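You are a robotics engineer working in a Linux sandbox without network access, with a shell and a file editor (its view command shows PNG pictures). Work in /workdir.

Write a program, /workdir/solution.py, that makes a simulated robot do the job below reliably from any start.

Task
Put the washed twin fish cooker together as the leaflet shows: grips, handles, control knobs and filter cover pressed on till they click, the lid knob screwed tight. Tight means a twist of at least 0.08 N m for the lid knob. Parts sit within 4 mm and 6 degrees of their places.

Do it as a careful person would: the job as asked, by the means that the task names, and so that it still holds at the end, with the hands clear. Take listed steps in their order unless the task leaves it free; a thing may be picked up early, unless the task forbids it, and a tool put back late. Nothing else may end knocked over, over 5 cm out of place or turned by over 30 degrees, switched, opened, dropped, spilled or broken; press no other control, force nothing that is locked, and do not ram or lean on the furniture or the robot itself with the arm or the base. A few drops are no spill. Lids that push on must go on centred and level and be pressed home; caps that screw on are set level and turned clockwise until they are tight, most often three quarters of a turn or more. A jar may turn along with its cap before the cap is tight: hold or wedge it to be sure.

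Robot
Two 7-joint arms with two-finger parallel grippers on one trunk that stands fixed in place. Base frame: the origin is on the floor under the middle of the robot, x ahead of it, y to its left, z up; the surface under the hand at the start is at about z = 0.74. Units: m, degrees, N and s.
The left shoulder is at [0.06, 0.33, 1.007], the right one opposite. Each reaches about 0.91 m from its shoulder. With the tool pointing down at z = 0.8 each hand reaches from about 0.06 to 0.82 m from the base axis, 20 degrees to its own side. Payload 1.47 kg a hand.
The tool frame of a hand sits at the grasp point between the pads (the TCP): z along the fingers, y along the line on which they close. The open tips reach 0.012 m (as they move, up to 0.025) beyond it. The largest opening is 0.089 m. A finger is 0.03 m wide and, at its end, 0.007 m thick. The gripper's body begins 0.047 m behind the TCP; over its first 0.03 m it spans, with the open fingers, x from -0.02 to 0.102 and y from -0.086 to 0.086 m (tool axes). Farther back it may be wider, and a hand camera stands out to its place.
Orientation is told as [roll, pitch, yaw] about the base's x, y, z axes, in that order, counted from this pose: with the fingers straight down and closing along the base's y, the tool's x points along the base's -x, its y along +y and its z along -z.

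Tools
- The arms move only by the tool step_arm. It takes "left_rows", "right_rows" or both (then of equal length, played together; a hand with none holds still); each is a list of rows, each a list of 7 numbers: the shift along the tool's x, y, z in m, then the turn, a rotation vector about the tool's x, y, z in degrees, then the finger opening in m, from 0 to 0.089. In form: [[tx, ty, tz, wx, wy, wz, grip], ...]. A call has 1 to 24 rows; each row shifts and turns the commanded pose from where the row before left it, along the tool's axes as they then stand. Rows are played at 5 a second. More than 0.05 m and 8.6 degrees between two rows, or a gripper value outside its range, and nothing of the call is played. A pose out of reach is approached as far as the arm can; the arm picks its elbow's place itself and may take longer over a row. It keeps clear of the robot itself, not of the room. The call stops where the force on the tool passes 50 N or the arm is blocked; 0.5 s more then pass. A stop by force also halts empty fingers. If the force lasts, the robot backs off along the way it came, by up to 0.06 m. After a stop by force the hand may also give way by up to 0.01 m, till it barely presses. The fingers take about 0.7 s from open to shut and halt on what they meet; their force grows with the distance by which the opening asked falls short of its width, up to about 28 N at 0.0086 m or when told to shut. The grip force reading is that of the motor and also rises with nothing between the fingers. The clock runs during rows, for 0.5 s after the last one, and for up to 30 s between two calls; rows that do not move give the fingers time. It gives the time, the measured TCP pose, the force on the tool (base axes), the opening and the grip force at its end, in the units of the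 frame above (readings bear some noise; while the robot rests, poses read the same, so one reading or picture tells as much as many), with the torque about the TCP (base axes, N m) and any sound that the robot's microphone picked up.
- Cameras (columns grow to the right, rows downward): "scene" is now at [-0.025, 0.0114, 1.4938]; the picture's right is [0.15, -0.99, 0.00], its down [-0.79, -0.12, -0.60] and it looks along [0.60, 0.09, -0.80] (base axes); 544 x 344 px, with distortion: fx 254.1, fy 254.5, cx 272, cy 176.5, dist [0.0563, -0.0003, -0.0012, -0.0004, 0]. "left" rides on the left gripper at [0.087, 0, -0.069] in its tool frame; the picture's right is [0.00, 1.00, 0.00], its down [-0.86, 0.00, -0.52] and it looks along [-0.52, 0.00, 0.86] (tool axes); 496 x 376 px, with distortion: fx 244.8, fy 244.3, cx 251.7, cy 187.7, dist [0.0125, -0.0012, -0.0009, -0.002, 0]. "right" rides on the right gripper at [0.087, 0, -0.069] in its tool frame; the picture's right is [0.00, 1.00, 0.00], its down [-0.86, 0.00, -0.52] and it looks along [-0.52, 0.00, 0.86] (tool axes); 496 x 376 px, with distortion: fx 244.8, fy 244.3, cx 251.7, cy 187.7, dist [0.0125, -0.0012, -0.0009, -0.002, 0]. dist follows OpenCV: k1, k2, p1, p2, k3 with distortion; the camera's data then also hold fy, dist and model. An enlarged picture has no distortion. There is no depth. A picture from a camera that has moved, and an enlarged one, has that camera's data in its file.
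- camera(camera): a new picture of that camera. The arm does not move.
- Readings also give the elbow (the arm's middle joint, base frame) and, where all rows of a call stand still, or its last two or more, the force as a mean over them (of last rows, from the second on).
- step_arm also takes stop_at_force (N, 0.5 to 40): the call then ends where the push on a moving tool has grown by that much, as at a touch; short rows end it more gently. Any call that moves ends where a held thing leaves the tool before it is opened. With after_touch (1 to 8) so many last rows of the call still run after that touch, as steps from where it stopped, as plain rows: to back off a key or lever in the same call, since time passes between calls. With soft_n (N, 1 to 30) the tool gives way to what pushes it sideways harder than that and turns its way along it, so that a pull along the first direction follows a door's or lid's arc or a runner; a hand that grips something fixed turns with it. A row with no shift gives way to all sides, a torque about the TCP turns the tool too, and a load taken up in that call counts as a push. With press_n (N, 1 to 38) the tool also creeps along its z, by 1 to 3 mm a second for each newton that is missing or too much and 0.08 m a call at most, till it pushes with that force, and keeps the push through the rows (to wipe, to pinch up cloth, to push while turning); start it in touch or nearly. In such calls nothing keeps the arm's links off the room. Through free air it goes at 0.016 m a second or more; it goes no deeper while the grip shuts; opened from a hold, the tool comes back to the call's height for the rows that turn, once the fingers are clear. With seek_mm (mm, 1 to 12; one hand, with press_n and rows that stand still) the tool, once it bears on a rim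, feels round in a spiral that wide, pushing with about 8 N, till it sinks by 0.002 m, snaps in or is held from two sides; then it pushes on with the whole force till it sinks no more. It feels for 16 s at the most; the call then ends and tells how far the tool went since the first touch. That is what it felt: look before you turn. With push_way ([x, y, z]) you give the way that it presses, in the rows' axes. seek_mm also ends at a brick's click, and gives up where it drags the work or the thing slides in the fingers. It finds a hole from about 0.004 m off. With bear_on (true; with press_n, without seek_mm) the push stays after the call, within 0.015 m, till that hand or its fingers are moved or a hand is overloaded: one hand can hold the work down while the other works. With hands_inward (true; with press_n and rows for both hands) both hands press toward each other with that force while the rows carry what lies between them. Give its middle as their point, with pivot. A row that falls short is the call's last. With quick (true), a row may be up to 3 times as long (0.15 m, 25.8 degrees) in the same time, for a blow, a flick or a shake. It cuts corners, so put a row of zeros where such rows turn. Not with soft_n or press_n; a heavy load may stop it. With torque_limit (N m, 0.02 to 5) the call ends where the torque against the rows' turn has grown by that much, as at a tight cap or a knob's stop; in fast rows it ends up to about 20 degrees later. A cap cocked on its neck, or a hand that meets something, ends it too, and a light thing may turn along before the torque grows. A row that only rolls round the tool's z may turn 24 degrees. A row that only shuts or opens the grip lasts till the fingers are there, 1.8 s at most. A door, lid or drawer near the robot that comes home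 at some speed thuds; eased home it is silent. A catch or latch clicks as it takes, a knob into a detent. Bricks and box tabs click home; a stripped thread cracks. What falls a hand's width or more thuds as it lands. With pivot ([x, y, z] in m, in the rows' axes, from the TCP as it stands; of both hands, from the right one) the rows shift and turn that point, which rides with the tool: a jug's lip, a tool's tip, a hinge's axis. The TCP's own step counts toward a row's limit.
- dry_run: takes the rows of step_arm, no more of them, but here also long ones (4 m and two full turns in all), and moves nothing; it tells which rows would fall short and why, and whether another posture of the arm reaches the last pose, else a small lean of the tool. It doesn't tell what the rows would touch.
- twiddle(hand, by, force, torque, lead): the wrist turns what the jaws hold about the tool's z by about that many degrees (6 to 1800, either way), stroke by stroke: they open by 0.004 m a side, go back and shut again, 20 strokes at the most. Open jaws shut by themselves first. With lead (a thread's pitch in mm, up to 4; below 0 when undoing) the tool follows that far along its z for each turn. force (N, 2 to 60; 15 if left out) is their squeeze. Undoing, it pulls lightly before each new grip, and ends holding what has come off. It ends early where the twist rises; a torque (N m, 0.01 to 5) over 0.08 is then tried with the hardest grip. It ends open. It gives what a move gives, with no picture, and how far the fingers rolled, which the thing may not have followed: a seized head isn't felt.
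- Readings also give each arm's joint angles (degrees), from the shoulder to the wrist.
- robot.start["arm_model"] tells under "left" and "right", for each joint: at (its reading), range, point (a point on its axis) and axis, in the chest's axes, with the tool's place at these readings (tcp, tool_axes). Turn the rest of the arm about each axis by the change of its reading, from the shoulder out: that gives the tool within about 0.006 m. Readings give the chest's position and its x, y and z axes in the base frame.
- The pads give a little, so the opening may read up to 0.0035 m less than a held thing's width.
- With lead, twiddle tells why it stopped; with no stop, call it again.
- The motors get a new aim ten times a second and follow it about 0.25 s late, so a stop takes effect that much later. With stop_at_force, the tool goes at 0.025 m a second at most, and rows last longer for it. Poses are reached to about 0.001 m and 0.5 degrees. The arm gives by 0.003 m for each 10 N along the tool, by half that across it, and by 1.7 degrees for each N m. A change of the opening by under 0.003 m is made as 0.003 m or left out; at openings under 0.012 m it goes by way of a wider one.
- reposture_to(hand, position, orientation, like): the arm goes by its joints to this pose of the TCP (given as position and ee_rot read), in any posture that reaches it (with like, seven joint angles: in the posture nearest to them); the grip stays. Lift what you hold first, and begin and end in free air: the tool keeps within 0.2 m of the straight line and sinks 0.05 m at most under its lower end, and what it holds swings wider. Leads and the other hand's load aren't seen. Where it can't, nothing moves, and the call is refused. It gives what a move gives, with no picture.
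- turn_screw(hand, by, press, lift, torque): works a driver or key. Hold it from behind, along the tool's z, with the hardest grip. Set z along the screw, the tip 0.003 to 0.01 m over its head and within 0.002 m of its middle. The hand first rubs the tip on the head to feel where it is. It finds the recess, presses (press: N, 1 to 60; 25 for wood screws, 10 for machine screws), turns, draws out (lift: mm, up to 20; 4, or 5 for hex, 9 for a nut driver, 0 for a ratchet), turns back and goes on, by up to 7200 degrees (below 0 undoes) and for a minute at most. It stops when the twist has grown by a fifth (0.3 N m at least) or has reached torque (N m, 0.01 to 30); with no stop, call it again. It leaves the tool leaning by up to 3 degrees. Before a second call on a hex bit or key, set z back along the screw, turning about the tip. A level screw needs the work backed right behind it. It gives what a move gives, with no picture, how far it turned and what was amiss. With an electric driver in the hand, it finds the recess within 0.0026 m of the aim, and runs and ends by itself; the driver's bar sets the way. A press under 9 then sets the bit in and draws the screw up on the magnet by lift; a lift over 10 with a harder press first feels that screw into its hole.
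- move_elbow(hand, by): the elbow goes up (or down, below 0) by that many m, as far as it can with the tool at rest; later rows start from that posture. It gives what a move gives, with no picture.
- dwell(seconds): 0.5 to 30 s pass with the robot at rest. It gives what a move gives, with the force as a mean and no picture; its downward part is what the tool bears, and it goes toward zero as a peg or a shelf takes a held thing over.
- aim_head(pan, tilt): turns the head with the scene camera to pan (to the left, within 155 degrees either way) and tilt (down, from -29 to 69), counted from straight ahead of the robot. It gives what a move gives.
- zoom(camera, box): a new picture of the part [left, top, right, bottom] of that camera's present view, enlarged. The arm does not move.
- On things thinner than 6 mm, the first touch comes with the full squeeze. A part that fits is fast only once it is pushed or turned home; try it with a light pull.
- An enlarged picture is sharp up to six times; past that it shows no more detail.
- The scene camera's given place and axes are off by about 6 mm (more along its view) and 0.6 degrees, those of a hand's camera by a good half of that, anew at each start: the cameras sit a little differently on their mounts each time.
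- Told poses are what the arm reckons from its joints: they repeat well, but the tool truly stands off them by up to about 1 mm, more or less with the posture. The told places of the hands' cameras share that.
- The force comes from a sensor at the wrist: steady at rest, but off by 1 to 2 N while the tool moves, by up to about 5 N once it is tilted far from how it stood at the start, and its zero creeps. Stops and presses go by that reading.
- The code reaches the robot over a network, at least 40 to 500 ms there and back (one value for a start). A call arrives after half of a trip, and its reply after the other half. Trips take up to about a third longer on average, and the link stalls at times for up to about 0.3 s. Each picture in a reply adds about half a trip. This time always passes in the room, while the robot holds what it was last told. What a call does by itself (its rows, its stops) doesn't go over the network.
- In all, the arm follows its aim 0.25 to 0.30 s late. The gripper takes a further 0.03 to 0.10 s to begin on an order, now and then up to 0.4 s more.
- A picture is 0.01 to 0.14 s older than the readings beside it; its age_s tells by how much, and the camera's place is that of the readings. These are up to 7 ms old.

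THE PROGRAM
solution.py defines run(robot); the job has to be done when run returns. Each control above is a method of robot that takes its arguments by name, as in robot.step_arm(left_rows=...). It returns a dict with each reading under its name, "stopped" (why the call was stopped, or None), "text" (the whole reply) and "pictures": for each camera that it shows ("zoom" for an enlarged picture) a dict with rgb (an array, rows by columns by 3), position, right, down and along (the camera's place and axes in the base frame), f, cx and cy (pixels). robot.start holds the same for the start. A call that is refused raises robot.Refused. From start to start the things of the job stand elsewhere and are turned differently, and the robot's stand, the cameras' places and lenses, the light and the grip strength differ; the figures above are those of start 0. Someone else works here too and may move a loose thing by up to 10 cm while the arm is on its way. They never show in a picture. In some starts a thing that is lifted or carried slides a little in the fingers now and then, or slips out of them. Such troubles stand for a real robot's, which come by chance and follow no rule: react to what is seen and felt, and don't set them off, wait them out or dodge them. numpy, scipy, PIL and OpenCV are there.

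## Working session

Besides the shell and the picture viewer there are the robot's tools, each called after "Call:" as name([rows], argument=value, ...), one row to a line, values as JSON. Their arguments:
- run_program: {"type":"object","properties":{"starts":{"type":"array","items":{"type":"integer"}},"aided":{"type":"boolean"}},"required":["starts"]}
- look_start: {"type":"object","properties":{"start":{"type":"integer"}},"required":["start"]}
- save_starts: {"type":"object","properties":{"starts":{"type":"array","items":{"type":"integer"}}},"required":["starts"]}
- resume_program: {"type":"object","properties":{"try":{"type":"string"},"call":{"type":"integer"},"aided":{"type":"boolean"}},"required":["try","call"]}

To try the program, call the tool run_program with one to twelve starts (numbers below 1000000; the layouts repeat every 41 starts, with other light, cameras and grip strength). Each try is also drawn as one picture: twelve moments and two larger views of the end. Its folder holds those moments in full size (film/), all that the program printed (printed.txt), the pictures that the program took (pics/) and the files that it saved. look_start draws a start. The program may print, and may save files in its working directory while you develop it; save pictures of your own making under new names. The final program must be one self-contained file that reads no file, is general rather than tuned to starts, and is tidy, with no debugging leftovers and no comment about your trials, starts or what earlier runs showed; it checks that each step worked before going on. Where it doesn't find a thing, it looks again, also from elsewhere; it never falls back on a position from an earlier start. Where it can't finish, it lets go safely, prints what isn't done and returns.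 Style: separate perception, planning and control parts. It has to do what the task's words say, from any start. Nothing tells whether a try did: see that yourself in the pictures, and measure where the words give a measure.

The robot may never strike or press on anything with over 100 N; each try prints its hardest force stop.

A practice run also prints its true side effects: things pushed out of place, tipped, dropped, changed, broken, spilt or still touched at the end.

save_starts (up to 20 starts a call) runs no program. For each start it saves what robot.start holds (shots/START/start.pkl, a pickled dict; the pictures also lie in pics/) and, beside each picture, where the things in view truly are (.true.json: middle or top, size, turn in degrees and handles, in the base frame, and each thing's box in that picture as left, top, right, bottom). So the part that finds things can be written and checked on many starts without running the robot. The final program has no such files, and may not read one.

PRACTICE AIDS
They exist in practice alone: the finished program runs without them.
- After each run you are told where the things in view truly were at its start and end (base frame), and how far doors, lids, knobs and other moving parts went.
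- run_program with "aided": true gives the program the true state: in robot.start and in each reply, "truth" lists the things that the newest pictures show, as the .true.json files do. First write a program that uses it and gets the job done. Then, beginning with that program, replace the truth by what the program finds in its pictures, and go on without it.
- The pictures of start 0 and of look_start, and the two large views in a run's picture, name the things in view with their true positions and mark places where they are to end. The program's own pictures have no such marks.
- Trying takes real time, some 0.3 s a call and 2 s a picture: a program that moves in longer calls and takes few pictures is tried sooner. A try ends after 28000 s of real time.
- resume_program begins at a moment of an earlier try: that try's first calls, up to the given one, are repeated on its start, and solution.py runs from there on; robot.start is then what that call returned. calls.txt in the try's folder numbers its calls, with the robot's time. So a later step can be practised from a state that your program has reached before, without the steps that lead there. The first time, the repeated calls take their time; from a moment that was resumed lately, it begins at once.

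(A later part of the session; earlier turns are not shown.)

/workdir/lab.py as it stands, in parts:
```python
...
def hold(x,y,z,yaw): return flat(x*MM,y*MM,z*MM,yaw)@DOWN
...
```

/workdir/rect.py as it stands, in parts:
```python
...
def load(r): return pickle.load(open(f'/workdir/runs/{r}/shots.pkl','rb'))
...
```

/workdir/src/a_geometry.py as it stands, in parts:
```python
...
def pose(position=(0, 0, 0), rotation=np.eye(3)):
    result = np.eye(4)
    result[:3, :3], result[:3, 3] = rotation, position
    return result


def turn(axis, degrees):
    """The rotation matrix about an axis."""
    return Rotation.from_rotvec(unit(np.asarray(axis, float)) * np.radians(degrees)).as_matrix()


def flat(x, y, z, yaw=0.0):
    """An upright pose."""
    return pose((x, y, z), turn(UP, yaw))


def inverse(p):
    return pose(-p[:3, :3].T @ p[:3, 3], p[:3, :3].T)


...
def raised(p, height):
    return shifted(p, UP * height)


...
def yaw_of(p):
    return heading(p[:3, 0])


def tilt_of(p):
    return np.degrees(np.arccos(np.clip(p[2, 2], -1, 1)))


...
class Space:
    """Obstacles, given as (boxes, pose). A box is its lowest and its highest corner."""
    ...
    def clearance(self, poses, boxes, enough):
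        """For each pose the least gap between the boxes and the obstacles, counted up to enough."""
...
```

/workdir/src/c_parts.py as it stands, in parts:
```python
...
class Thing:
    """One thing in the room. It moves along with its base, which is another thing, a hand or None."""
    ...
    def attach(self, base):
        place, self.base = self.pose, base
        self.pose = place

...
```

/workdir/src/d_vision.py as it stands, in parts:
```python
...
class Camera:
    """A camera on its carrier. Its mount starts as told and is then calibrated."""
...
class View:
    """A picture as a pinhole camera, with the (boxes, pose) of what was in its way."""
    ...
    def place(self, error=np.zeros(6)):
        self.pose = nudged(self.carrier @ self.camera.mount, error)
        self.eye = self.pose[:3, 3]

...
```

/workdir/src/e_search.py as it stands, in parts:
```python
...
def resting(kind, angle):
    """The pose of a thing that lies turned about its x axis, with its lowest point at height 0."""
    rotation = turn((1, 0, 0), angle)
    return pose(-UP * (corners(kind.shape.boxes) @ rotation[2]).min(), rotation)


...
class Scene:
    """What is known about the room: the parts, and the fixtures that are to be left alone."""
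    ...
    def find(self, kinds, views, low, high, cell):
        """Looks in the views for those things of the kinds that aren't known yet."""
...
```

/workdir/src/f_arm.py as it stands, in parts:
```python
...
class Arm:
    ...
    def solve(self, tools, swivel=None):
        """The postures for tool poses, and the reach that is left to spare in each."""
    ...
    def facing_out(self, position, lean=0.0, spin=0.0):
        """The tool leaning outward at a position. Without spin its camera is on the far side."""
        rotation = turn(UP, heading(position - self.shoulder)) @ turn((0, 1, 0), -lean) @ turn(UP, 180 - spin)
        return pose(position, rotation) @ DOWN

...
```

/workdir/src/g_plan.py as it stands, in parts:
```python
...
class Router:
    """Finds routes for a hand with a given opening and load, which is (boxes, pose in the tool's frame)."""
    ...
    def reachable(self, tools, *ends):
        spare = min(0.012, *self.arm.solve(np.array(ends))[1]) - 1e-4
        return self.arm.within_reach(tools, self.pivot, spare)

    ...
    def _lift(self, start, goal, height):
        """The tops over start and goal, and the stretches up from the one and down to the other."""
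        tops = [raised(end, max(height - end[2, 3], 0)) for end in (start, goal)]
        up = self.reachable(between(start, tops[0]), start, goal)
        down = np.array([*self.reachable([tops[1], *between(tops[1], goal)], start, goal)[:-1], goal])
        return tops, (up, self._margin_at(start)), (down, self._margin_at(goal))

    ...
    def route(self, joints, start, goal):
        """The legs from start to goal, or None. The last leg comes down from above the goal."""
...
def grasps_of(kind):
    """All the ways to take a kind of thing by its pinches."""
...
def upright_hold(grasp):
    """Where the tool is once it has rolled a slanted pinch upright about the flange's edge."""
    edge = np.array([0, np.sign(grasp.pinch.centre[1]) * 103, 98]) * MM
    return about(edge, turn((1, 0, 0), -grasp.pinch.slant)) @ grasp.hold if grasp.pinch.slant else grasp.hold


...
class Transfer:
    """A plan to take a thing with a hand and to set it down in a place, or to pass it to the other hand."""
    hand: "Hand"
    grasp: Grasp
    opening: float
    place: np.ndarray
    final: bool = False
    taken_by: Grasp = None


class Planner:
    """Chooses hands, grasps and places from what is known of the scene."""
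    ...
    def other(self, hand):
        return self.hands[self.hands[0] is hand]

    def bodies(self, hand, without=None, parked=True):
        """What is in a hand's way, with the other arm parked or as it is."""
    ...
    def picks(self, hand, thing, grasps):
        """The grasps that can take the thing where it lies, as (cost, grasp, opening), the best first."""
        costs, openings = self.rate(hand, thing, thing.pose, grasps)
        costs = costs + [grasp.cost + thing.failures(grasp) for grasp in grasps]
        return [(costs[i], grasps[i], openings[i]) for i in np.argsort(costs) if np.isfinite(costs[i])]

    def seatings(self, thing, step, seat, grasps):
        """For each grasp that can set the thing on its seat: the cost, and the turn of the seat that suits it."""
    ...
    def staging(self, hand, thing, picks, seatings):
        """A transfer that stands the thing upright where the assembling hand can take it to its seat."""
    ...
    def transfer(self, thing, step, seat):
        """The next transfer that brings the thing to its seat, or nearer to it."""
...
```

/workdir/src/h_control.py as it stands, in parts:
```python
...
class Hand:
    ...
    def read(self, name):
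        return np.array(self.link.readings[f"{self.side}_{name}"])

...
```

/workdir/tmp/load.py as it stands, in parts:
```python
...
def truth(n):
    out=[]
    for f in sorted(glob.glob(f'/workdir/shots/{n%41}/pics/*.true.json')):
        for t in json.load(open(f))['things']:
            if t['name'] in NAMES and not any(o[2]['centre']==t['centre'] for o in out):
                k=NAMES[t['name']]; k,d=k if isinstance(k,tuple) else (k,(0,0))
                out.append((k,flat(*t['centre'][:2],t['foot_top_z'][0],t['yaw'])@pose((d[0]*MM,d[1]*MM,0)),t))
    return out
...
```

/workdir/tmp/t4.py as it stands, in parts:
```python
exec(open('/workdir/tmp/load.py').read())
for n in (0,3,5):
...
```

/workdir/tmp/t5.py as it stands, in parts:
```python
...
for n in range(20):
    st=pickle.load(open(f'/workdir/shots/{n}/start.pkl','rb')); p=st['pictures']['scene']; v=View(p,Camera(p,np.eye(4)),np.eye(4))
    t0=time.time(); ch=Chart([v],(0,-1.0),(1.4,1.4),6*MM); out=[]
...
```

```bash
cd /workdir && cat src/h_control.py dev.py tmp/load.py solution.py montage.py; ls runs
```

```text
# ======================================================================================
# Control
# ======================================================================================


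@dataclass(frozen=True)
class Pace:
    """The longest shift and turn of one row."""
    shift: float
    turn: float


BRISK, STEADY, GENTLE, CREEP = Pace(0.04, 8.0), Pace(0.025, 6.0), Pace(0.012, 3.0), Pace(0.003, 1.5)


class Link:
    """The robot and its newest readings."""

    def __init__(self, robot):
        self.robot, self.readings = robot, robot.start

    def call(self, tool, **arguments):
        self.readings = getattr(self.robot, tool)(**arguments)
        return self.readings


class Hand:
    """One arm with its gripper and camera."""

    def __init__(self, link, arm):
        self.link, self.arm, self.side = link, arm, arm.side
        self.opening = WIDEST
        self.camera = Camera(link.readings["pictures"][self.side], self.tool)

    def read(self, name):
        return np.array(self.link.readings[f"{self.side}_{name}"])

    @property
    def tool(self):
        return pose(self.read("position"), Rotation.from_euler("xyz", self.read("ee_rot"), degrees=True).as_matrix()) @ DOWN

    @property
    def width(self):
        return float(self.read("gripper_width"))

    def play(self, steps, **options):
        """Plays steps that are given along the tool's axes."""
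        rows = [[*map(float, step), float(self.opening)] for step in steps]
        return self.link.call("step_arm", **{f"{self.side}_rows": rows}, **options)

    def follow(self, path, pace, stop_at_force=None):
        """Moves through the poses, easing in and out. False if something stopped the hand."""
        options = {"stop_at_force": stop_at_force} if stop_at_force else {}
        path = [self.tool, *path]
        steps = np.array([difference(b, a) for a, b in itertools.pairwise(path)])
        lengths = np.maximum(np.linalg.norm(steps[:, :3], axis=1) / pace.shift,
                             np.degrees(np.linalg.norm(steps[:, 3:], axis=1)) / pace.turn)
        marks = np.r_[0, np.cumsum(lengths + 1e-9)]
        for begin, end in itertools.pairwise(np.linspace(0, marks[-1], int(marks[-1] / 20) + 2)):
            count = int(np.ceil(end - begin))
            shares = np.r_[0.3, 0.7, np.ones(count - 2), 0.7, 0.3] if count > 2 else np.ones(count)
            places = np.interp(begin + (end - begin) * np.cumsum(shares) / shares.sum(), marks, np.arange(len(marks)))
            legs = np.minimum(places.astype(int), len(steps) - 1)
            poses = [self.tool] + [nudged(path[leg], steps[leg] * (place - leg)) for leg, place in zip(legs, places)]
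            moves = [difference(inverse(a) @ b, np.eye(4)) for a, b in itertools.pairwise(poses)]
            reply = self.play([np.r_[m[:3], np.degrees(m[3:])] for m in moves] + [np.zeros(6)], **options)
            if reply["stopped"]:
                return False
        return True

    def settle(self, goal, pace=GENTLE, within=0.4 * MM, stop_at_force=None):
        """Moves to the pose and corrects what the readings show to be left."""
        for _ in range(4):
            distance, angle = gap(self.tool, goal)
            if distance < within and angle < 0.4:
                break
            if not self.follow([goal], pace, stop_at_force):
                return False
        return True

    def swing(self, goal):
        """Goes by the joints, which also puts the elbow where the plans expect it."""
        angles = Rotation.from_matrix((goal @ DOWN)[:3, :3]).as_euler("xyz", degrees=True)
        self.link.call("reposture_to", hand=self.side, position=goal[:3, 3].tolist(), orientation=angles.tolist(),
                       like=self.arm.solve(goal).joints[0].tolist())

    def grip(self, opening):
        self.opening = opening
        self.play([np.zeros(6)])

    def look(self, points=None):
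        """A new view, enlarged to the points if any are given."""
        box = None if points is None else self.camera.box_around(points, self.tool)
        if box is None:
            picture = self.link.robot.camera(camera=self.side)["pictures"][self.side]
        else:
            picture = self.link.robot.zoom(camera=self.side, box=box)["pictures"]["zoom"]
        return View(picture, self.camera, self.tool, self.width)
"""dev helpers: load the pieces, record a run"""
import sys, glob, pickle, time, os
sys.path.insert(0,'/workdir')
def source(upto='z'):
    return ''.join(open(f).read() for f in sorted(glob.glob('/workdir/src/*.py')) if os.path.basename(f)[0]<=upto)
class Recorder:
    """wraps the robot; logs calls and replies; pictures as png bytes"""
    def __init__(s,robot):
        import cv2,numpy as np
        s._r=robot; s.Refused=robot.Refused; s.start=robot.start; s._f=open('calls.pkl','wb'); s._n=0; s._put('start',{},robot.start)
    def _put(s,name,kw,r):
        import cv2,numpy as np
        r=dict(r)
        if r.get('pictures'):
            r['pictures']={k:{**{a:b for a,b in p.items() if a!='rgb'},'png':cv2.imencode('.png',np.asarray(p['rgb']),[cv2.IMWRITE_PNG_COMPRESSION,1])[1]} for k,p in r['pictures'].items()}
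        pickle.dump((name,kw,r),s._f); s._f.flush(); s._n+=1
    def __getattr__(s,name):
        def call(**kw):
            try: r=getattr(s._r,name)(**kw)
            except s._r.Refused as e:
                s._put(name,kw,{'refused':str(e)}); raise
            s._put(name,kw,r); return r
        return call
def calls(run,decode=True):
    import cv2
    d=glob.glob(f'/workdir/runs/{run}*')[0]; out=[]
    with open(d+'/calls.pkl','rb') as f:
        while True:
            try: c=pickle.load(f)
            except EOFError: break
            if decode:
                for p in (c[2].get('pictures') or {}).values(): p['rgb']=cv2.imdecode(p.pop('png'),1)
            out.append(c)
    return out
import sys,time,json,glob; sys.path.insert(0,'/workdir')
import dev, montage
exec(dev.source('e'))
def tool_of(st,h): return pose(st[h+'_position'],Rotation.from_euler('xyz',st[h+'_ee_rot'],degrees=True).as_matrix())@DOWN
NAMES={'fish cooker housing':(HOUSING,(-6.5,-27)),'enamel oil pot':POT,'heater unit':HEATER,'element guard':GUARD,'small fry basket':(BASKET,(0,18)),'drip cup':CUP,'fish cooker lid':LID,'grease filter':GREASE_FILTER,'charcoal filter':CHARCOAL_FILTER,'red heat knob':RED_KNOB,'white timer knob':WHITE_KNOB,'basket handle':HANDLE,'side grip':GRIP,'filter cover':COVER,'lid knob':LID_KNOB}
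def truth(n):
    out=[]
    for f in sorted(glob.glob(f'/workdir/shots/{n%41}/pics/*.true.json')):
        for t in json.load(open(f))['things']:
            if t['name'] in NAMES and not any(o[2]['centre']==t['centre'] for o in out):
                k=NAMES[t['name']]; k,d=k if isinstance(k,tuple) else (k,(0,0))
                out.append((k,flat(*t['centre'][:2],t['foot_top_z'][0],t['yaw'])@pose((d[0]*MM,d[1]*MM,0)),t))
    return out
def survey_views(run):
    C=dev.calls(run); st=C[0][2]; P=st['pictures']
    cams={h:Camera(P[h],tool_of(st,h)) for h in('left','right')}; cams['scene']=Camera(P['scene'],np.eye(4))
    V=[]
    for n,k,r in C:
        if 'left_position' in r: st=r
        if n in('camera','zoom'):
            h=k['camera']; p=list(r['pictures'].values())[0]
            if h=='scene': continue
            T=tool_of(st,h); v=View(p,cams[h],T,[(gripper_boxes(st[h+'_gripper_width'])[:9],T)]); v.tag=(h,n); V.append(v)
    return V,View(P['scene'],cams['scene'],np.eye(4)),cams
def overlay(view,things,scale=1,gamma=0.7,reach=1.0):
    im=((view.rgb[...,::-1]/255.)**gamma*255).astype('u1')
    if scale!=1: im=cv2.resize(im,None,fx=scale,fy=scale,interpolation=cv2.INTER_CUBIC)
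    for t in things:
        e=Edges(t,view,things)
        if len(e.local)<1: continue
        pts,g,o,tr=e.measure(reach*MM)
        for p,k in zip(view.project(pts)[0],tr):
            q=(p+0.5)*scale-0.5; cv2.circle(im,(int(q[0]*8),int(q[1]*8)),5,(0,255,0) if k>0.3 else (0,0,255),-1,cv2.LINE_AA,3)
    return im
import sys; sys.path.insert(0,'/workdir')
import dev
for f in ('a_geometry','f_arm'): exec(open(f'/workdir/src/{f}.py').read())
DOWN=pose(rotation=np.diag([-1.,1,-1])); WIDEST=0.089
class Camera:
    def __init__(s,p,t): s.mount=inverse(t)@pose(p['position'],np.array([p['right'],p['down'],p['along']]).T)
exec(open('/workdir/src/h_control.py').read())
def tool(p,z,x): z=unit(np.array(z,float)); x=np.array(x,float); return pose(p,np.c_[x,np.cross(z,x),z])
def run(robot):
    robot=dev.Recorder(robot); link=Link(robot)
    L,R=Hand(link,Arm(robot.start,'left',0)),Hand(link,Arm(robot.start,'right',20))
    def say(h): print(h.side,h.tool[:3,3].round(4),h.read('joint angles').tolist(),[l[:90] for l in link.readings['text'].split('\n') if not l.startswith(('left_','right_','chest','head','clock','left joints','right joints'))])
    L.swing(flat(0.45,0.45,1.08,180)@DOWN)
    R.swing(pose((0.66,-0.06,1.088),turn(UP,24)@turn((0,1,0),-28)@turn(UP,180)@DOWN[:3,:3]))
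    Rt=tool((0.52,-0.02,1.05),(0,1,0),(0,0,1)); print(R.arm.solve(Rt).joints.round()); R.swing(Rt); R.play([np.zeros(6)]); say(R)
    robot.aim_head(pan=-10,tilt=40)
    for w in (0.089,0.05,0.018):
        R.grip(w); robot.zoom(camera='scene',box=[170,107,374,236])
    Rt=tool((0.52,-0.02,1.05),(0,1,0),(0,0,1))@flat(0,0,0,90); R.follow([Rt],BRISK); say(R); robot.zoom(camera='scene',box=[170,107,374,236])
    Rt=tool((0.52,-0.02,1.05),(0,1,0),(0,0,1)); R.follow([Rt],BRISK)
    Lt=tool((0.52,0.15,1.05),(0,-1,0),(1,0,0)); print(L.arm.solve(Lt).joints.round()); L.swing(Lt); L.grip(0.05); say(L); robot.camera(camera='left')
    L.follow([tool((0.52,-0.02+0.025+0.024+0.005,1.05),(0,-1,0),(1,0,0))],GENTLE,5); say(L); robot.camera(camera='left'); robot.zoom(camera='scene',box=[170,107,374,236])
    L.follow([tool((0.52,-0.02+0.025+0.024-0.008,1.05),(0,-1,0),(1,0,0))],GENTLE,5); say(L); L.grip(0.034); say(L); L.grip(0.05)
    L.follow([Lt],GENTLE); robot.camera(camera='scene')
import sys, cv2, numpy as np
def montage(files, out, cols=2, scale=1.0, rot=False, label=True):
    ims=[]
    for f in files:
        im=cv2.imread(f) if isinstance(f,str) else f
        if rot: im=im[::-1,::-1].copy()
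        if scale!=1: im=cv2.resize(im,None,fx=scale,fy=scale,interpolation=cv2.INTER_CUBIC if scale>1 else cv2.INTER_AREA)
        if label and isinstance(f,str): cv2.putText(im,f.split('/')[-1][:-4],(3,12),0,0.4,(0,255,255),1)
        ims.append(im)
    h=max(i.shape[0] for i in ims); w=max(i.shape[1] for i in ims)
    rows=(len(ims)+cols-1)//cols
    M=np.zeros((rows*h,cols*w,3),np.uint8)
    for k,i in enumerate(ims):
        M[(k//cols)*h:(k//cols)*h+i.shape[0],(k%cols)*w:(k%cols)*w+i.shape[1]]=i
    cv2.imwrite(out,M)
if __name__=='__main__':
    import argparse
    p=argparse.ArgumentParser(); p.add_argument('files',nargs='+'); p.add_argument('-o',default='/workdir/tmp/m.png'); p.add_argument('-c',type=int,default=2); p.add_argument('-s',type=float,default=1); p.add_argument('-r',action='store_true')
    a=p.parse_args(); montage(a.files,a.o,a.c,a.s,a.r)
002_start1
003_start0
004_start0
005_start0
006_start0
007_start0
008_start4
009_start0
010_start0
011_start0
012_start0
013_start0
014_start0
015_start0
016_start0
017_start0
018_start0
019_start12
019_start7
020_start0
020_start1
020_start2
020_start3
020_start4
020_start5
020_start6
020_start7
020_start8
020_start9
021_start12
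```

View /workdir/start0/pics/000_scene.png

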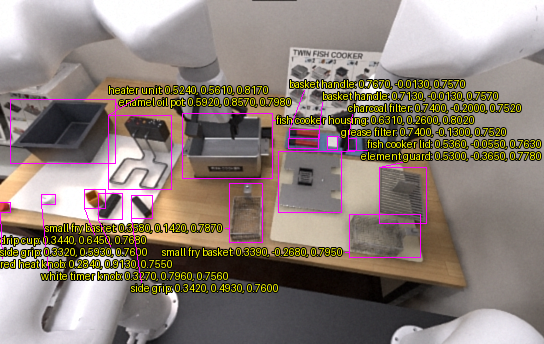

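```bash
cd /workdir && python3 -c "
import json,pickle
d=json.load(open('shots/7/pics/000_scene.true.json'))
for t in d['things']: print({k:v for k,v in t.items() if k not in('box',)})
print([k for k in d if k!='things'])
s=pickle.load(open('shots/7/start.pkl','rb')); print(s.keys())
"; ls shots/7/pics; ls runs/021_start12 runs/021_start12/film | head -40
```

```text
{'name': 'fish cooker housing', 'centre': [0.538, 0.257, 0.802], 'size': [0.313, 0.258, 0.125], 'yaw': -90.0, 'tilt': 0, 'foot_top_z': [0.74, 0.865]}
{'name': 'enamel oil pot', 'centre': [0.544, 0.831, 0.798], 'size': [0.246, 0.206, 0.1], 'yaw': -1.0, 'tilt': 0, 'foot_top_z': [0.748, 0.848]}
{'name': 'heater unit', 'centre': [0.492, 0.563, 0.817], 'size': [0.174, 0.222, 0.138], 'yaw': -91.0, 'tilt': 0, 'foot_top_z': [0.748, 0.886]}
{'name': 'element guard', 'centre': [0.504, -0.295, 0.778], 'size': [0.2, 0.14, 0.06], 'yaw': -78.0, 'tilt': 0, 'foot_top_z': [0.748, 0.808]}
{'name': 'small fry basket', 'centre': [0.289, -0.048, 0.795], 'size': [0.091, 0.167, 0.094], 'yaw': 0.0, 'tilt': 0, 'foot_top_z': [0.748, 0.842]}
{'name': 'small fry basket', 'centre': [0.276, -0.266, 0.795], 'size': [0.091, 0.167, 0.094], 'yaw': -14.0, 'tilt': 0, 'foot_top_z': [0.748, 0.842]}
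{'name': 'drip cup', 'centre': [0.238, 0.74, 0.766], 'size': [0.033, 0.043, 0.04], 'yaw': 109.0, 'tilt': 16, 'foot_top_z': [0.74, 0.793]}
{'name': 'fish cooker lid', 'centre': [0.486, -0.055, 0.763], 'size': [0.246, 0.206, 0.03], 'yaw': 0.0, 'tilt': 0, 'foot_top_z': [0.748, 0.777]}
{'name': 'grease filter', 'centre': [0.729, -0.13, 0.752], 'size': [0.057, 0.041, 0.009], 'yaw': 97.0, 'tilt': 0, 'foot_top_z': [0.748, 0.757]}
{'name': 'charcoal filter', 'centre': [0.69, -0.2, 0.752], 'size': [0.057, 0.041, 0.009], 'yaw': 0.0, 'tilt': 0, 'foot_top_z': [0.748, 0.757]}
{'name': 'red heat knob', 'centre': [0.307, 0.821, 0.756], 'size': [0.03, 0.03, 0.017], 'yaw': 95.0, 'tilt': 0, 'foot_top_z': [0.748, 0.765]}
{'name': 'basket handle', 'centre': [0.663, -0.013, 0.757], 'size': [0.024, 0.12, 0.018], 'yaw': 0.0, 'tilt': 0, 'foot_top_z': [0.748, 0.766]}
{'name': 'side grip', 'centre': [0.272, 0.458, 0.759], 'size': [0.024, 0.084, 0.024], 'yaw': 121.0, 'tilt': 12, 'foot_top_z': [0.74, 0.777]}
{'name': 'basket handle', 'centre': [0.71, 0.107, 0.754], 'size': [0.024, 0.12, 0.018], 'yaw': -173.0, 'tilt': 4, 'foot_top_z': [0.74, 0.767]}
{'name': 'side grip', 'centre': [0.355, 0.394, 0.752], 'size': [0.024, 0.084, 0.024], 'yaw': -19.0, 'tilt': 0, 'foot_top_z': [0.74, 0.764]}
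{'name': 'filter cover', 'centre': [0.711, -0.316, 0.754], 'size': [0.074, 0.058, 0.012], 'yaw': 151.0, 'tilt': 0, 'foot_top_z': [0.748, 0.76]}
['time_s']
dict_keys(['stopped', 'text', 'clock', 'left_position', 'left_ee_rot', 'left_wrist_force', 'left_moment', 'left_gripper_width', 'left_finger_force', 'left_joint angles', 'left_elbow', 'right_position', 'right_ee_rot', 'right_wrist_force', 'right_moment', 'right_gripper_width', 'right_finger_force', 'right_joint angles', 'right_elbow', 'chest position', 'chest axes', 'head pan, tilt', 'pictures', 'arm_model'])
000_left.json
000_left.png
000_left.true.json
000_right.json
000_right.png
000_right.true.json
000_scene.json
000_scene.png
000_scene.true.json
runs/021_start12:
calls.pkl
calls.txt
film
film.png
pics
printed.txt
solution.py

runs/021_start12/film:
00_0s.png
01_7s.png
02_7s.png
03_12s.png
04_19s.png
05_25s.png
06_25s.png
07_32s.png
08_39s.png
09_39s.png
10_39s.png
11_39s.png
```

```bash
cd /workdir && cat > tmp/mkscenes.py <<'EOF'
import sys,pickle,time; sys.path.insert(0,'/workdir')
exec(open('/workdir/tmp/load.py').read())
out={}
for n in range(20):
    st=pickle.load(open(f'/workdir/shots/{n}/start.pkl','rb'))
    P=st['pictures']['scene']; v=View(P,Camera(P,np.eye(4)),np.eye(4))
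    S=Scene(); t=time.time()
    S.find([TABLE],[v],(0,-1),(1.4,1.4),0.006)
    S.find([WIDE_MAT,NARROW_MAT],[v],(0,-0.8),(1.1,1.2),0.005)
    out[n]=[(f.kind.name,f.pose) for f in S.fixtures]
    T=truth(n)
    print(n,round(time.time()-t,1),[(f.kind.name[:4],f.pose[:2,3].round(2).tolist(),round(yaw_of(f.pose))) for f in S.fixtures],len(T),[k.name for k in PARTS if sum(x[0] is k for x in T)<k.count])
pickle.dump(out,open('/workdir/tmp/fixtures.pkl','wb'))
EOF
python3 tmp/mkscenes.py
```

```text
0 0.5 [('tabl', [0.64, 0.26], 0), ('wide', [0.47, 0.7], -2), ('wide', [0.48, -0.16], 0), ('narr', [0.74, -0.17], -3)] 16 ['filter cover', 'lid knob']
1 0.4 [('tabl', [0.59, 0.22], 0), ('wide', [0.41, -0.2], 0), ('wide', [0.42, 0.65], -1), ('narr', [0.68, -0.2], -3)] 16 ['filter cover', 'lid knob']
2 0.4 [('tabl', [0.65, 0.25], 1), ('wide', [0.47, -0.17], -1), ('wide', [0.48, 0.69], 4), ('narr', [0.75, -0.16], 2)] 16 ['filter cover', 'lid knob']
3 0.4 [('tabl', [0.59, 0.25], 0), ('wide', [0.42, 0.67], 0), ('wide', [0.42, -0.17], 1), ('narr', [0.68, -0.18], 0)] 16 ['filter cover', 'lid knob']
4 0.5 [('tabl', [0.59, 0.26], 0), ('wide', [0.46, -0.16], 0), ('wide', [0.43, 0.71], 7), ('narr', [0.69, -0.16], 1)] 16 ['filter cover', 'lid knob']
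5 0.5 [('tabl', [0.58, 0.24], 1), ('wide', [0.42, -0.18], 1), ('wide', [0.42, 0.68], 6), ('narr', [0.68, -0.18], 0)] 16 ['filter cover', 'lid knob']
6 0.5 [('tabl', [0.65, 0.2], 0), ('wide', [0.48, 0.62], 1), ('wide', [0.49, -0.22], 0), ('narr', [0.74, -0.23], -5)] 16 ['filter cover', 'lid knob']
7 0.5 [('tabl', [0.61, 0.25], -1), ('wide', [0.43, -0.17], -1), ('wide', [0.44, 0.68], -2), ('narr', [0.7, -0.18], 0)] 16 ['white knob', 'lid knob']
8 0.5 [('tabl', [0.6, 0.2], 1), ('wide', [0.43, 0.64], 0), ('wide', [0.46, -0.22], 0), ('narr', [0.71, -0.21], 0)] 16 ['filter cover', 'lid knob']
9 0.5 [('tabl', [0.6, 0.25], -1), ('wide', [0.44, -0.17], 0), ('wide', [0.45, 0.76], -6), ('narr', [0.7, -0.17], 0)] 16 ['filter cover', 'lid knob']
10 0.5 [('tabl', [0.6, 0.15], 0), ('wide', [0.43, -0.26], -1), ('wide', [0.43, 0.57], 0), ('narr', [0.7, -0.26], -1)] 16 ['filter cover', 'lid knob']
11 0.5 [('tabl', [0.58, 0.28], 0), ('wide', [0.43, 0.69], -1), ('wide', [0.41, -0.16], -1), ('narr', [0.67, -0.15], 0)] 16 ['filter cover', 'lid knob']
12 0.5 [('tabl', [0.64, 0.16], 0), ('wide', [0.47, 0.58], 2), ('wide', [0.49, -0.27], 1), ('narr', [0.72, -0.26], -5)] 16 ['filter cover', 'lid knob']
13 0.5 [('tabl', [0.59, 0.22], 0), ('wide', [0.42, 0.63], -1), ('wide', [0.43, -0.21], 0), ('narr', [0.67, -0.22], 0)] 16 ['filter cover', 'lid knob']
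14 0.5 [('tabl', [0.65, 0.25], 0), ('wide', [0.49, 0.7], 0), ('wide', [0.49, -0.17], -2), ('narr', [0.76, -0.02], 1)] 16 ['filter cover', 'lid knob']
15 0.5 [('tabl', [0.59, 0.24], 0), ('wide', [0.44, -0.18], -1), ('wide', [0.21, 0.66], 2), ('narr', [0.69, -0.04], -1)] 16 ['filter cover', 'lid knob']
16 0.5 [('tabl', [0.63, 0.25], 0), ('wide', [0.46, -0.17], 0), ('wide', [0.41, 0.29], 2), ('narr', [0.73, -0.12], 2)] 16 ['filter cover', 'lid knob']
17 0.5 [('tabl', [0.65, 0.15], 0), ('wide', [0.47, 0.6], 0), ('wide', [0.47, -0.26], -1), ('narr', [0.52, 0.18], -2)] 16 ['filter cover', 'lid knob']
18 0.5 [('tabl', [0.6, 0.24], -1), ('wide', [0.41, 0.71], 1), ('wide', [0.43, -0.17], 0), ('narr', [0.7, -0.16], -4)] 16 ['filter cover', 'lid knob']
19 0.5 [('tabl', [0.6, 0.24], 0), ('wide', [0.45, -0.17], 0), ('wide', [0.42, 0.67], 0), ('narr', [0.69, -0.18], 0)] 16 ['filter cover', 'lid knob']
```

```bash
cd /workdir && cat > tmp/plantest.py <<'EOF'
import sys,pickle,time; sys.path.insert(0,'/workdir')
exec(open('/workdir/tmp/load.py').read())
for f in ('f_arm','g_plan'): exec(compile(open(f'/workdir/src/{f}.py').read(),f,'exec'))
FX=pickle.load(open('/workdir/tmp/fixtures.pkl','rb'))
class FH:
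    def __init__(s,st,side,sw):
        s.side=side; s.arm=Arm(st,side,sw); s.load=None; s.width=0.089
        az,h,lean=(35,0.15,20) if side=='left' else (12,0.3,55)
        s.home=s.arm.facing_out(s.arm.shoulder+turn(UP,az)@(0.5,0,h),lean)
        s.pose=s.home; s.joints=s.arm.solve(s.home)[0][0]
def make(n,rest=None):
    st=pickle.load(open(f'/workdir/shots/{n}/start.pkl','rb'))
    S=Scene(); tp=FX[n][0][1]; tx,ty=tp[:2,3]; tp=flat(tx,ty,tp[2,3])
    S.fixtures=[Thing(TABLE,tp),Thing(WALL,flat(tx,ty,0.74)),Thing(WIDE_MAT,flat(tx-.165,ty+.425,.74)),Thing(WIDE_MAT,flat(tx-.165,ty-.42,.74)),Thing(NARROW_MAT,flat(tx+.095,ty-.42,.74)),
        Thing(LEAFLET,flat(tx+0.28,ty-0.35,0.74,-90)@resting(LEAFLET,60))]
    for k,p,t in truth(n):
        th=Thing(k,p); S.parts.append(th)
    if not S.all(COVER): S.parts.append(Thing(COVER,flat(tx+0.1,ty-0.57,.748,n*37)))
    if not S.all(WHITE_KNOB): S.parts.append(Thing(WHITE_KNOB,flat(.3,.9,.748,n*37)))
    S.parts.append(Thing(LID_KNOB,flat(tx+0.1,ty-0.665,.74,n*53)@resting(LID_KNOB,LID_KNOB.rests[n%3] if rest is None else rest)))
    S.fixtures.append(Thing(STAND,S.all(HEATER)[0].pose))
    return S,[FH(st,'left',(0,15,-15)),FH(st,'right',(20,35,5))]
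def descr(plan,thing):
    t=thing.pose@plan.grasp.hold; u=plan.place@plan.grasp.hold
    return f"{plan.hand.side[0]} {'FINAL' if plan.final else 'pass' if plan.taken_by else 'stage'} hold={(plan.grasp.hold[:3,3]/MM).round().tolist()} yaw={round(yaw_of(plan.grasp.hold))} tilt={round(180-tilt_of(t))}/{round(180-tilt_of(u))} open={plan.opening/MM:.0f}/{plan.grasp.width/MM:.0f} from={thing.pose[:2,3].round(2).tolist()} to={plan.place[:2,3].round(2).tolist()}"
def simulate(n,verbose=True,rest=None):
    S,H=make(n,rest); P=Planner(S,H); done=[]; stats=[]
    for step in STEPS:
        base=[t for t in done if t.kind is step.base][step.which] if step.base is not HOUSING else S.all(HOUSING)[0]
        seat=base.pose@pose(np.array(step.seat)*MM)
        thing=min([t for t in S.all(step.part) if t not in done],key=lambda t:np.linalg.norm(t.middle-H[0].arm.shoulder))
        code=''
        for k in range(4):
            t0=time.time()
            try: plan=P.transfer(thing,step,seat)
            except Setback as e:
                print(n,'  !!',step.part.name,e,thing.pose[:3,3].round(3),round(time.time()-t0,1)); code+='!'; thing.pose=seat; break
            if verbose: print(f'{step.part.name[:10]:10s}',descr(plan,thing),f'{time.time()-t0:.1f}s')
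            h=plan.hand
            r=Router(h.arm,Space(P.bodies(h)),plan.opening).route(h.joints,h.pose,thing.pose@plan.grasp.hold@pose((0,0,-0.045)))
            if not r: print(n,'  no route to',step.part.name)
            thing.pose=plan.place; code+=h.side[0].upper() if plan.final else 'p' if plan.taken_by else h.side[0]
            if plan.final: break
            if plan.taken_by:
                h=P.other(h); t0=time.time()
                plan=P.staging(h,thing,[(0,plan.taken_by,0.05)],P.seatings(thing,step,seat,grasps_of(thing.kind)))
                if not plan: print(n,'  !! no staging after pass'); thing.pose=seat; break
                if verbose: print('           ',descr(plan,thing),f'{time.time()-t0:.1f}s')
                thing.pose=plan.place; code+=h.side[0]
        thing.attach(base); done.append(thing); stats.append(code)
    print(n,'housing',S.all(HOUSING)[0].pose[:2,3].round(2),round(yaw_of(S.all(HOUSING)[0].pose)),' '.join(stats))
if __name__=='__main__':
    if len(sys.argv)==2:
        for k in PARTS[1:]:
            t=time.time(); g=grasps_of(k); b=sorted([x for x in g if x.hold[2,2]<-0.999 or x.pinch.slant],key=lambda x:x.cost)
            print(k.name,len(g),round(time.time()-t,2),[((x.hold[:3,3]/MM).round(1).tolist(),round(x.cost,1)) for x in b[:5:2]])
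    for n in sys.argv[1:]: simulate(int(n),len(sys.argv)==2)
EOF
python3 tmp/plantest.py 0
```

```text
pot 4 0.0 [([0.0, -95.0, 97.9], np.float64(0.0)), ([0.0, 95.0, 97.9], np.float64(0.0))]
heater 484 0.12 [([0.0, 88.0, 120.3], np.float64(0.0)), ([0.0, 88.0, 122.3], np.float64(0.2)), ([0.0, 88.0, 124.3], np.float64(0.3))]
lid 149 0.11 [([0.0, 22.0, 31.9], np.float64(0.2)), ([0.0, 22.0, 33.9], np.float64(0.5)), ([0.0, 22.0, 35.9], np.float64(0.9))]
guard 734 0.07 [([0.0, 0.0, 59.6], np.float64(0.0)), ([0.0, 0.0, 61.6], np.float64(0.3)), ([0.0, 0.0, 63.6], np.float64(0.5))]
basket 481 0.08 [([0.0, -61.0, 88.2], np.float64(0.0)), ([0.0, -61.0, 90.2], np.float64(0.3)), ([0.0, -61.0, 92.2], np.float64(0.6))]
handle 3410 0.19 [([0.0, 45.0, 24.2], np.float64(0.0)), ([0.0, 45.0, 26.2], np.float64(0.2)), ([0.0, 45.0, 28.2], np.float64(0.5))]
filter cover 2136 0.11 [([0.0, 0.0, 21.8], np.float64(0.0)), ([0.0, 0.0, 17.7], np.float64(0.0)), ([0.0, 0.0, 23.8], np.float64(0.5))]
side grip 3828 0.12 [([0.0, 0.0, 14.3], np.float64(0.0)), ([0.0, 0.0, 25.2], np.float64(0.0)), ([0.0, 0.0, 16.3], np.float64(0.3))]
drip cup 2520 0.12 [([0.0, 0.0, 44.9], np.float64(0.0)), ([0.0, 0.0, 45.9], np.float64(0.0)), ([0.0, 0.0, 46.9], np.float64(0.2))]
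charcoal filter 1968 0.1 [([0.0, 0.0, 22.6], np.float64(0.0)), ([0.0, 0.0, 20.4], np.float64(0.0)), ([0.0, 0.0, 24.6], np.float64(0.2))]
grease filter 1968 0.1 [([0.0, 0.0, 22.6], np.float64(0.0)), ([0.0, 0.0, 20.4], np.float64(0.0)), ([0.0, 0.0, 24.6], np.float64(0.2))]
red knob 2712 0.09 [([0.0, 0.0, 23.7], np.float64(0.0)), ([0.0, 0.0, 23.7], np.float64(0.0)), ([0.0, 0.0, 23.7], np.float64(0.0))]
white knob 2712 0.09 [([0.0, 0.0, 23.7], np.float64(0.0)), ([0.0, 0.0, 23.7], np.float64(0.0)), ([0.0, 0.0, 23.7], np.float64(0.0))]
lid knob 2540 0.21 [([0.0, 0.0, 38.3], np.float64(0.0)), ([0.0, 0.0, 38.3], np.float64(0.0)), ([0.0, 0.0, 38.3], np.float64(0.0))]
drip cup   l FINAL hold=[0.0, 0.0, 45.0] yaw=180 tilt=0/0 open=56/43 from=[0.34, 0.64] to=[0.69, 0.13] 0.3s
side grip  l FINAL hold=[0.0, 0.0, 18.0] yaw=0 tilt=0/0 open=89/84 from=[0.34, 0.49] to=[0.56, 0.4] 0.3s
side grip  l FINAL hold=[0.0, 0.0, 18.0] yaw=180 tilt=0/0 open=89/84 from=[0.33, 0.59] to=[0.6, 0.12] 0.3s
pot        l stage hold=[0.0, 95.0, 98.0] yaw=180 tilt=25/25 open=36/14 from=[0.59, 0.86] to=[0.5, 0.78] 1.1s
pot        l stage hold=[0.0, 95.0, 98.0] yaw=180 tilt=25/25 open=36/14 from=[0.5, 0.78] to=[0.5, 0.78] 0.8s
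pot        l stage hold=[0.0, 95.0, 98.0] yaw=180 tilt=25/25 open=36/14 from=[0.5, 0.78] to=[0.5, 0.78] 0.9s
pot        l stage hold=[0.0, 95.0, 98.0] yaw=180 tilt=25/25 open=36/14 from=[0.5, 0.78] to=[0.5, 0.78] 0.7s
heater     l FINAL hold=[0.0, 88.0, 120.0] yaw=180 tilt=0/0 open=70/48 from=[0.52, 0.56] to=[0.65, 0.27] 0.3s
red knob   l FINAL hold=[0.0, 0.0, 32.0] yaw=90 tilt=0/0 open=52/30 from=[0.28, 0.91] to=[0.73, 0.32] 0.2s
white knob l FINAL hold=[2.0, -1.0, 30.0] yaw=-30 tilt=5/5 open=52/30 from=[0.33, 0.8] to=[0.74, 0.24] 0.2s
guard      l FINAL hold=[-0.0, -16.0, 60.0] yaw=-90 tilt=50/50 open=26/4 from=[0.53, -0.36] to=[0.6, 0.26] 0.9s
basket     l FINAL hold=[0.0, -59.0, 86.0] yaw=90 tilt=10/10 open=46/24 from=[0.34, 0.14] to=[0.59, 0.31] 0.2s
basket     l FINAL hold=[0.0, -61.0, 88.0] yaw=90 tilt=0/0 open=46/24 from=[0.34, -0.25] to=[0.6, 0.21] 0.3s
0   no route to basket
handle     l FINAL hold=[0.0, -21.0, 33.0] yaw=90 tilt=20/20 open=44/22 from=[0.71, -0.01] to=[0.46, 0.3] 0.3s
handle     l stage hold=[-5.0, 45.0, 34.0] yaw=-90 tilt=12/12 open=50/28 from=[0.77, -0.01] to=[0.42, 0.18] 0.8s
handle     l FINAL hold=[0.0, -30.0, 28.0] yaw=90 tilt=0/0 open=44/22 from=[0.42, 0.18] to=[0.47, 0.19] 0.4s
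lid        l FINAL hold=[0.0, 23.0, 32.0] yaw=90 tilt=5/5 open=88/66 from=[0.54, -0.06] to=[0.6, 0.26] 0.1s
0   !! grease filter the seat of the grease filter is out of reach [ 0.74  -0.13   0.748] 0.0
0   !! charcoal filter the seat of the charcoal filter is out of reach [ 0.74  -0.2    0.748] 0.0
lid knob   r stage hold=[0.0, 3.0, 38.0] yaw=90 tilt=10/10 open=56/34 from=[0.74, -0.4] to=[0.47, -0.07] 0.5s
lid knob   l FINAL hold=[0.0, 0.0, 38.0] yaw=0 tilt=0/0 open=56/34 from=[0.47, -0.07] to=[0.56, 0.26] 0.3s
filter cov r stage hold=[0.0, 0.0, 22.0] yaw=-90 tilt=0/0 open=89/74 from=[0.74, -0.31] to=[0.47, -0.07] 0.5s
filter cov l FINAL hold=[0.0, 0.0, 22.0] yaw=-90 tilt=0/0 open=89/74 from=[0.47, -0.07] to=[0.63, 0.27] 0.4s
0 housing [0.6  0.26] -82 L L L llll L L L L L L L lL L ! ! rL rL
```

```bash
cd /workdir && cat > tmp/d1.py <<'EOF'
__name__='x'
exec(open('/workdir/tmp/plantest.py').read())
S,H=make(0); P=Planner(S,H); hs=S.all(HOUSING)[0]
pot=S.all(POT)[0]; step=STEPS[3]; seat=hs.pose@pose(np.array(step.seat)*MM)
se=P.seatings(pot,step,seat,grasps_of(POT))
for g,v in se.items(): print((g.hold[:3,3]/MM).round(),yaw_of(g.hold),v, (upright_hold(g)[:3,3]/MM).round(), tilt_of(upright_hold(g)))
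pk=P.picks(H[0],pot,list(se)); print([(round(c,1),(g.hold[:3,3]/MM).round(),yaw_of(g.hold)) for c,g,o in pk])
for c,g,o in pk:
    place=raised(seat@flat(0,0,0,se[g][1]),step.hover)
    R=Router(H[0].arm,Space(P.bodies(H[0],pot)),g.width,(pot.boxes,inverse(g.hold)))
    a,b=pot.pose@g.hold,place@g.hold
    print(R.clearance(a,0.02),R.clearance(b,0.02),R.space.clearance(b,R.boxes,0.02),H[0].arm.solve(np.array([a,b])))
    for h in (0.95,1.0,1.05,1.1):
        tops,up,down=R._lift(a,b,h); ac=R.reachable(H[0].arm.arc(*tops),a,b)
        print(h,R.clearance(up[0],0.02).min(),up[1],R.clearance(ac,0.02).min(),R.clearance(down[0],0.02).min(),down[1],[round(tilt_of(t@inverse(g.hold))) for t in ac[::4]])
EOF
python3 tmp/d1.py
```

```text
Traceback (most recent call last):
  File "/workdir/tmp/d1.py", line 2, in <module>
    exec(open('/workdir/tmp/plantest.py').read())
    ~~~~^^^^^^^^^^^^^^^^^^^^^^^^^^^^^^^^^^^^^^^^^
  File "<string>", line 3, in <module>
  File "g_plan", line 156, in <module>
AttributeError: 'NoneType' object has no attribute '__dict__'. Did you mean: '__dir__'?
```

```bash
cd /workdir && sed -i 's/    hand: "Hand"/    hand: object/' src/g_plan.py && python3 tmp/d1.py
```

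```text
[  0. -95.  98.] 180.0 (np.float64(0.0), np.int64(0)) [  0. -96.  95.] 180.0
[  0. -95.  98.] -6.359298276634629e-15 (np.float64(0.0), np.int64(0)) [  0. -96.  95.] 180.0
[ 0. 95. 98.] 180.0 (np.float64(0.0), np.int64(0)) [ 0. 96. 95.] 180.0
[ 0. 95. 98.] -6.359298276634629e-15 (np.float64(0.0), np.int64(0)) [ 0. 96. 95.] 180.0
[(np.float64(0.7), array([ 0., 95., 98.]), np.float64(180.0))]
[-5.08243447e-17] [0.0025] [0.01192788] (array([[-3.29068154e+01,  4.36215175e+01,  8.93549799e-15,
         7.88357641e+01, -2.96486805e+01,  4.96266469e+01,
        -9.00677881e+00],
       [ 2.85369568e+00,  6.69458933e+01,  1.33696024e-15,
         2.29119074e+01,  5.02377213e+00,  1.14664631e+02,
         1.01958632e+02]]), array([ 0.07519121, -0.04110534]))
0.95 0.014866992280635878 -0.0005000000000000509 -0.02614241698645092 0.0004145919629185077 0.002 [0, 0, 0, 1, 4, 4]
1.0 0.014006267814950131 -0.0005000000000000509 0.014281682512580947 0.0005728995155636026 0.002 [0, 0, 0, 4, 8, 8]
1.05 0.01457635328317503 -0.0005000000000000509 0.02 0.0004770624316721467 0.002 [0, 0, 2, 9, 13, 13]
1.1 0.014945232115555936 -0.0005000000000000509 0.02 0.00036162462505276655 0.002 [0, 0, 7, 14, 19, 19]
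```

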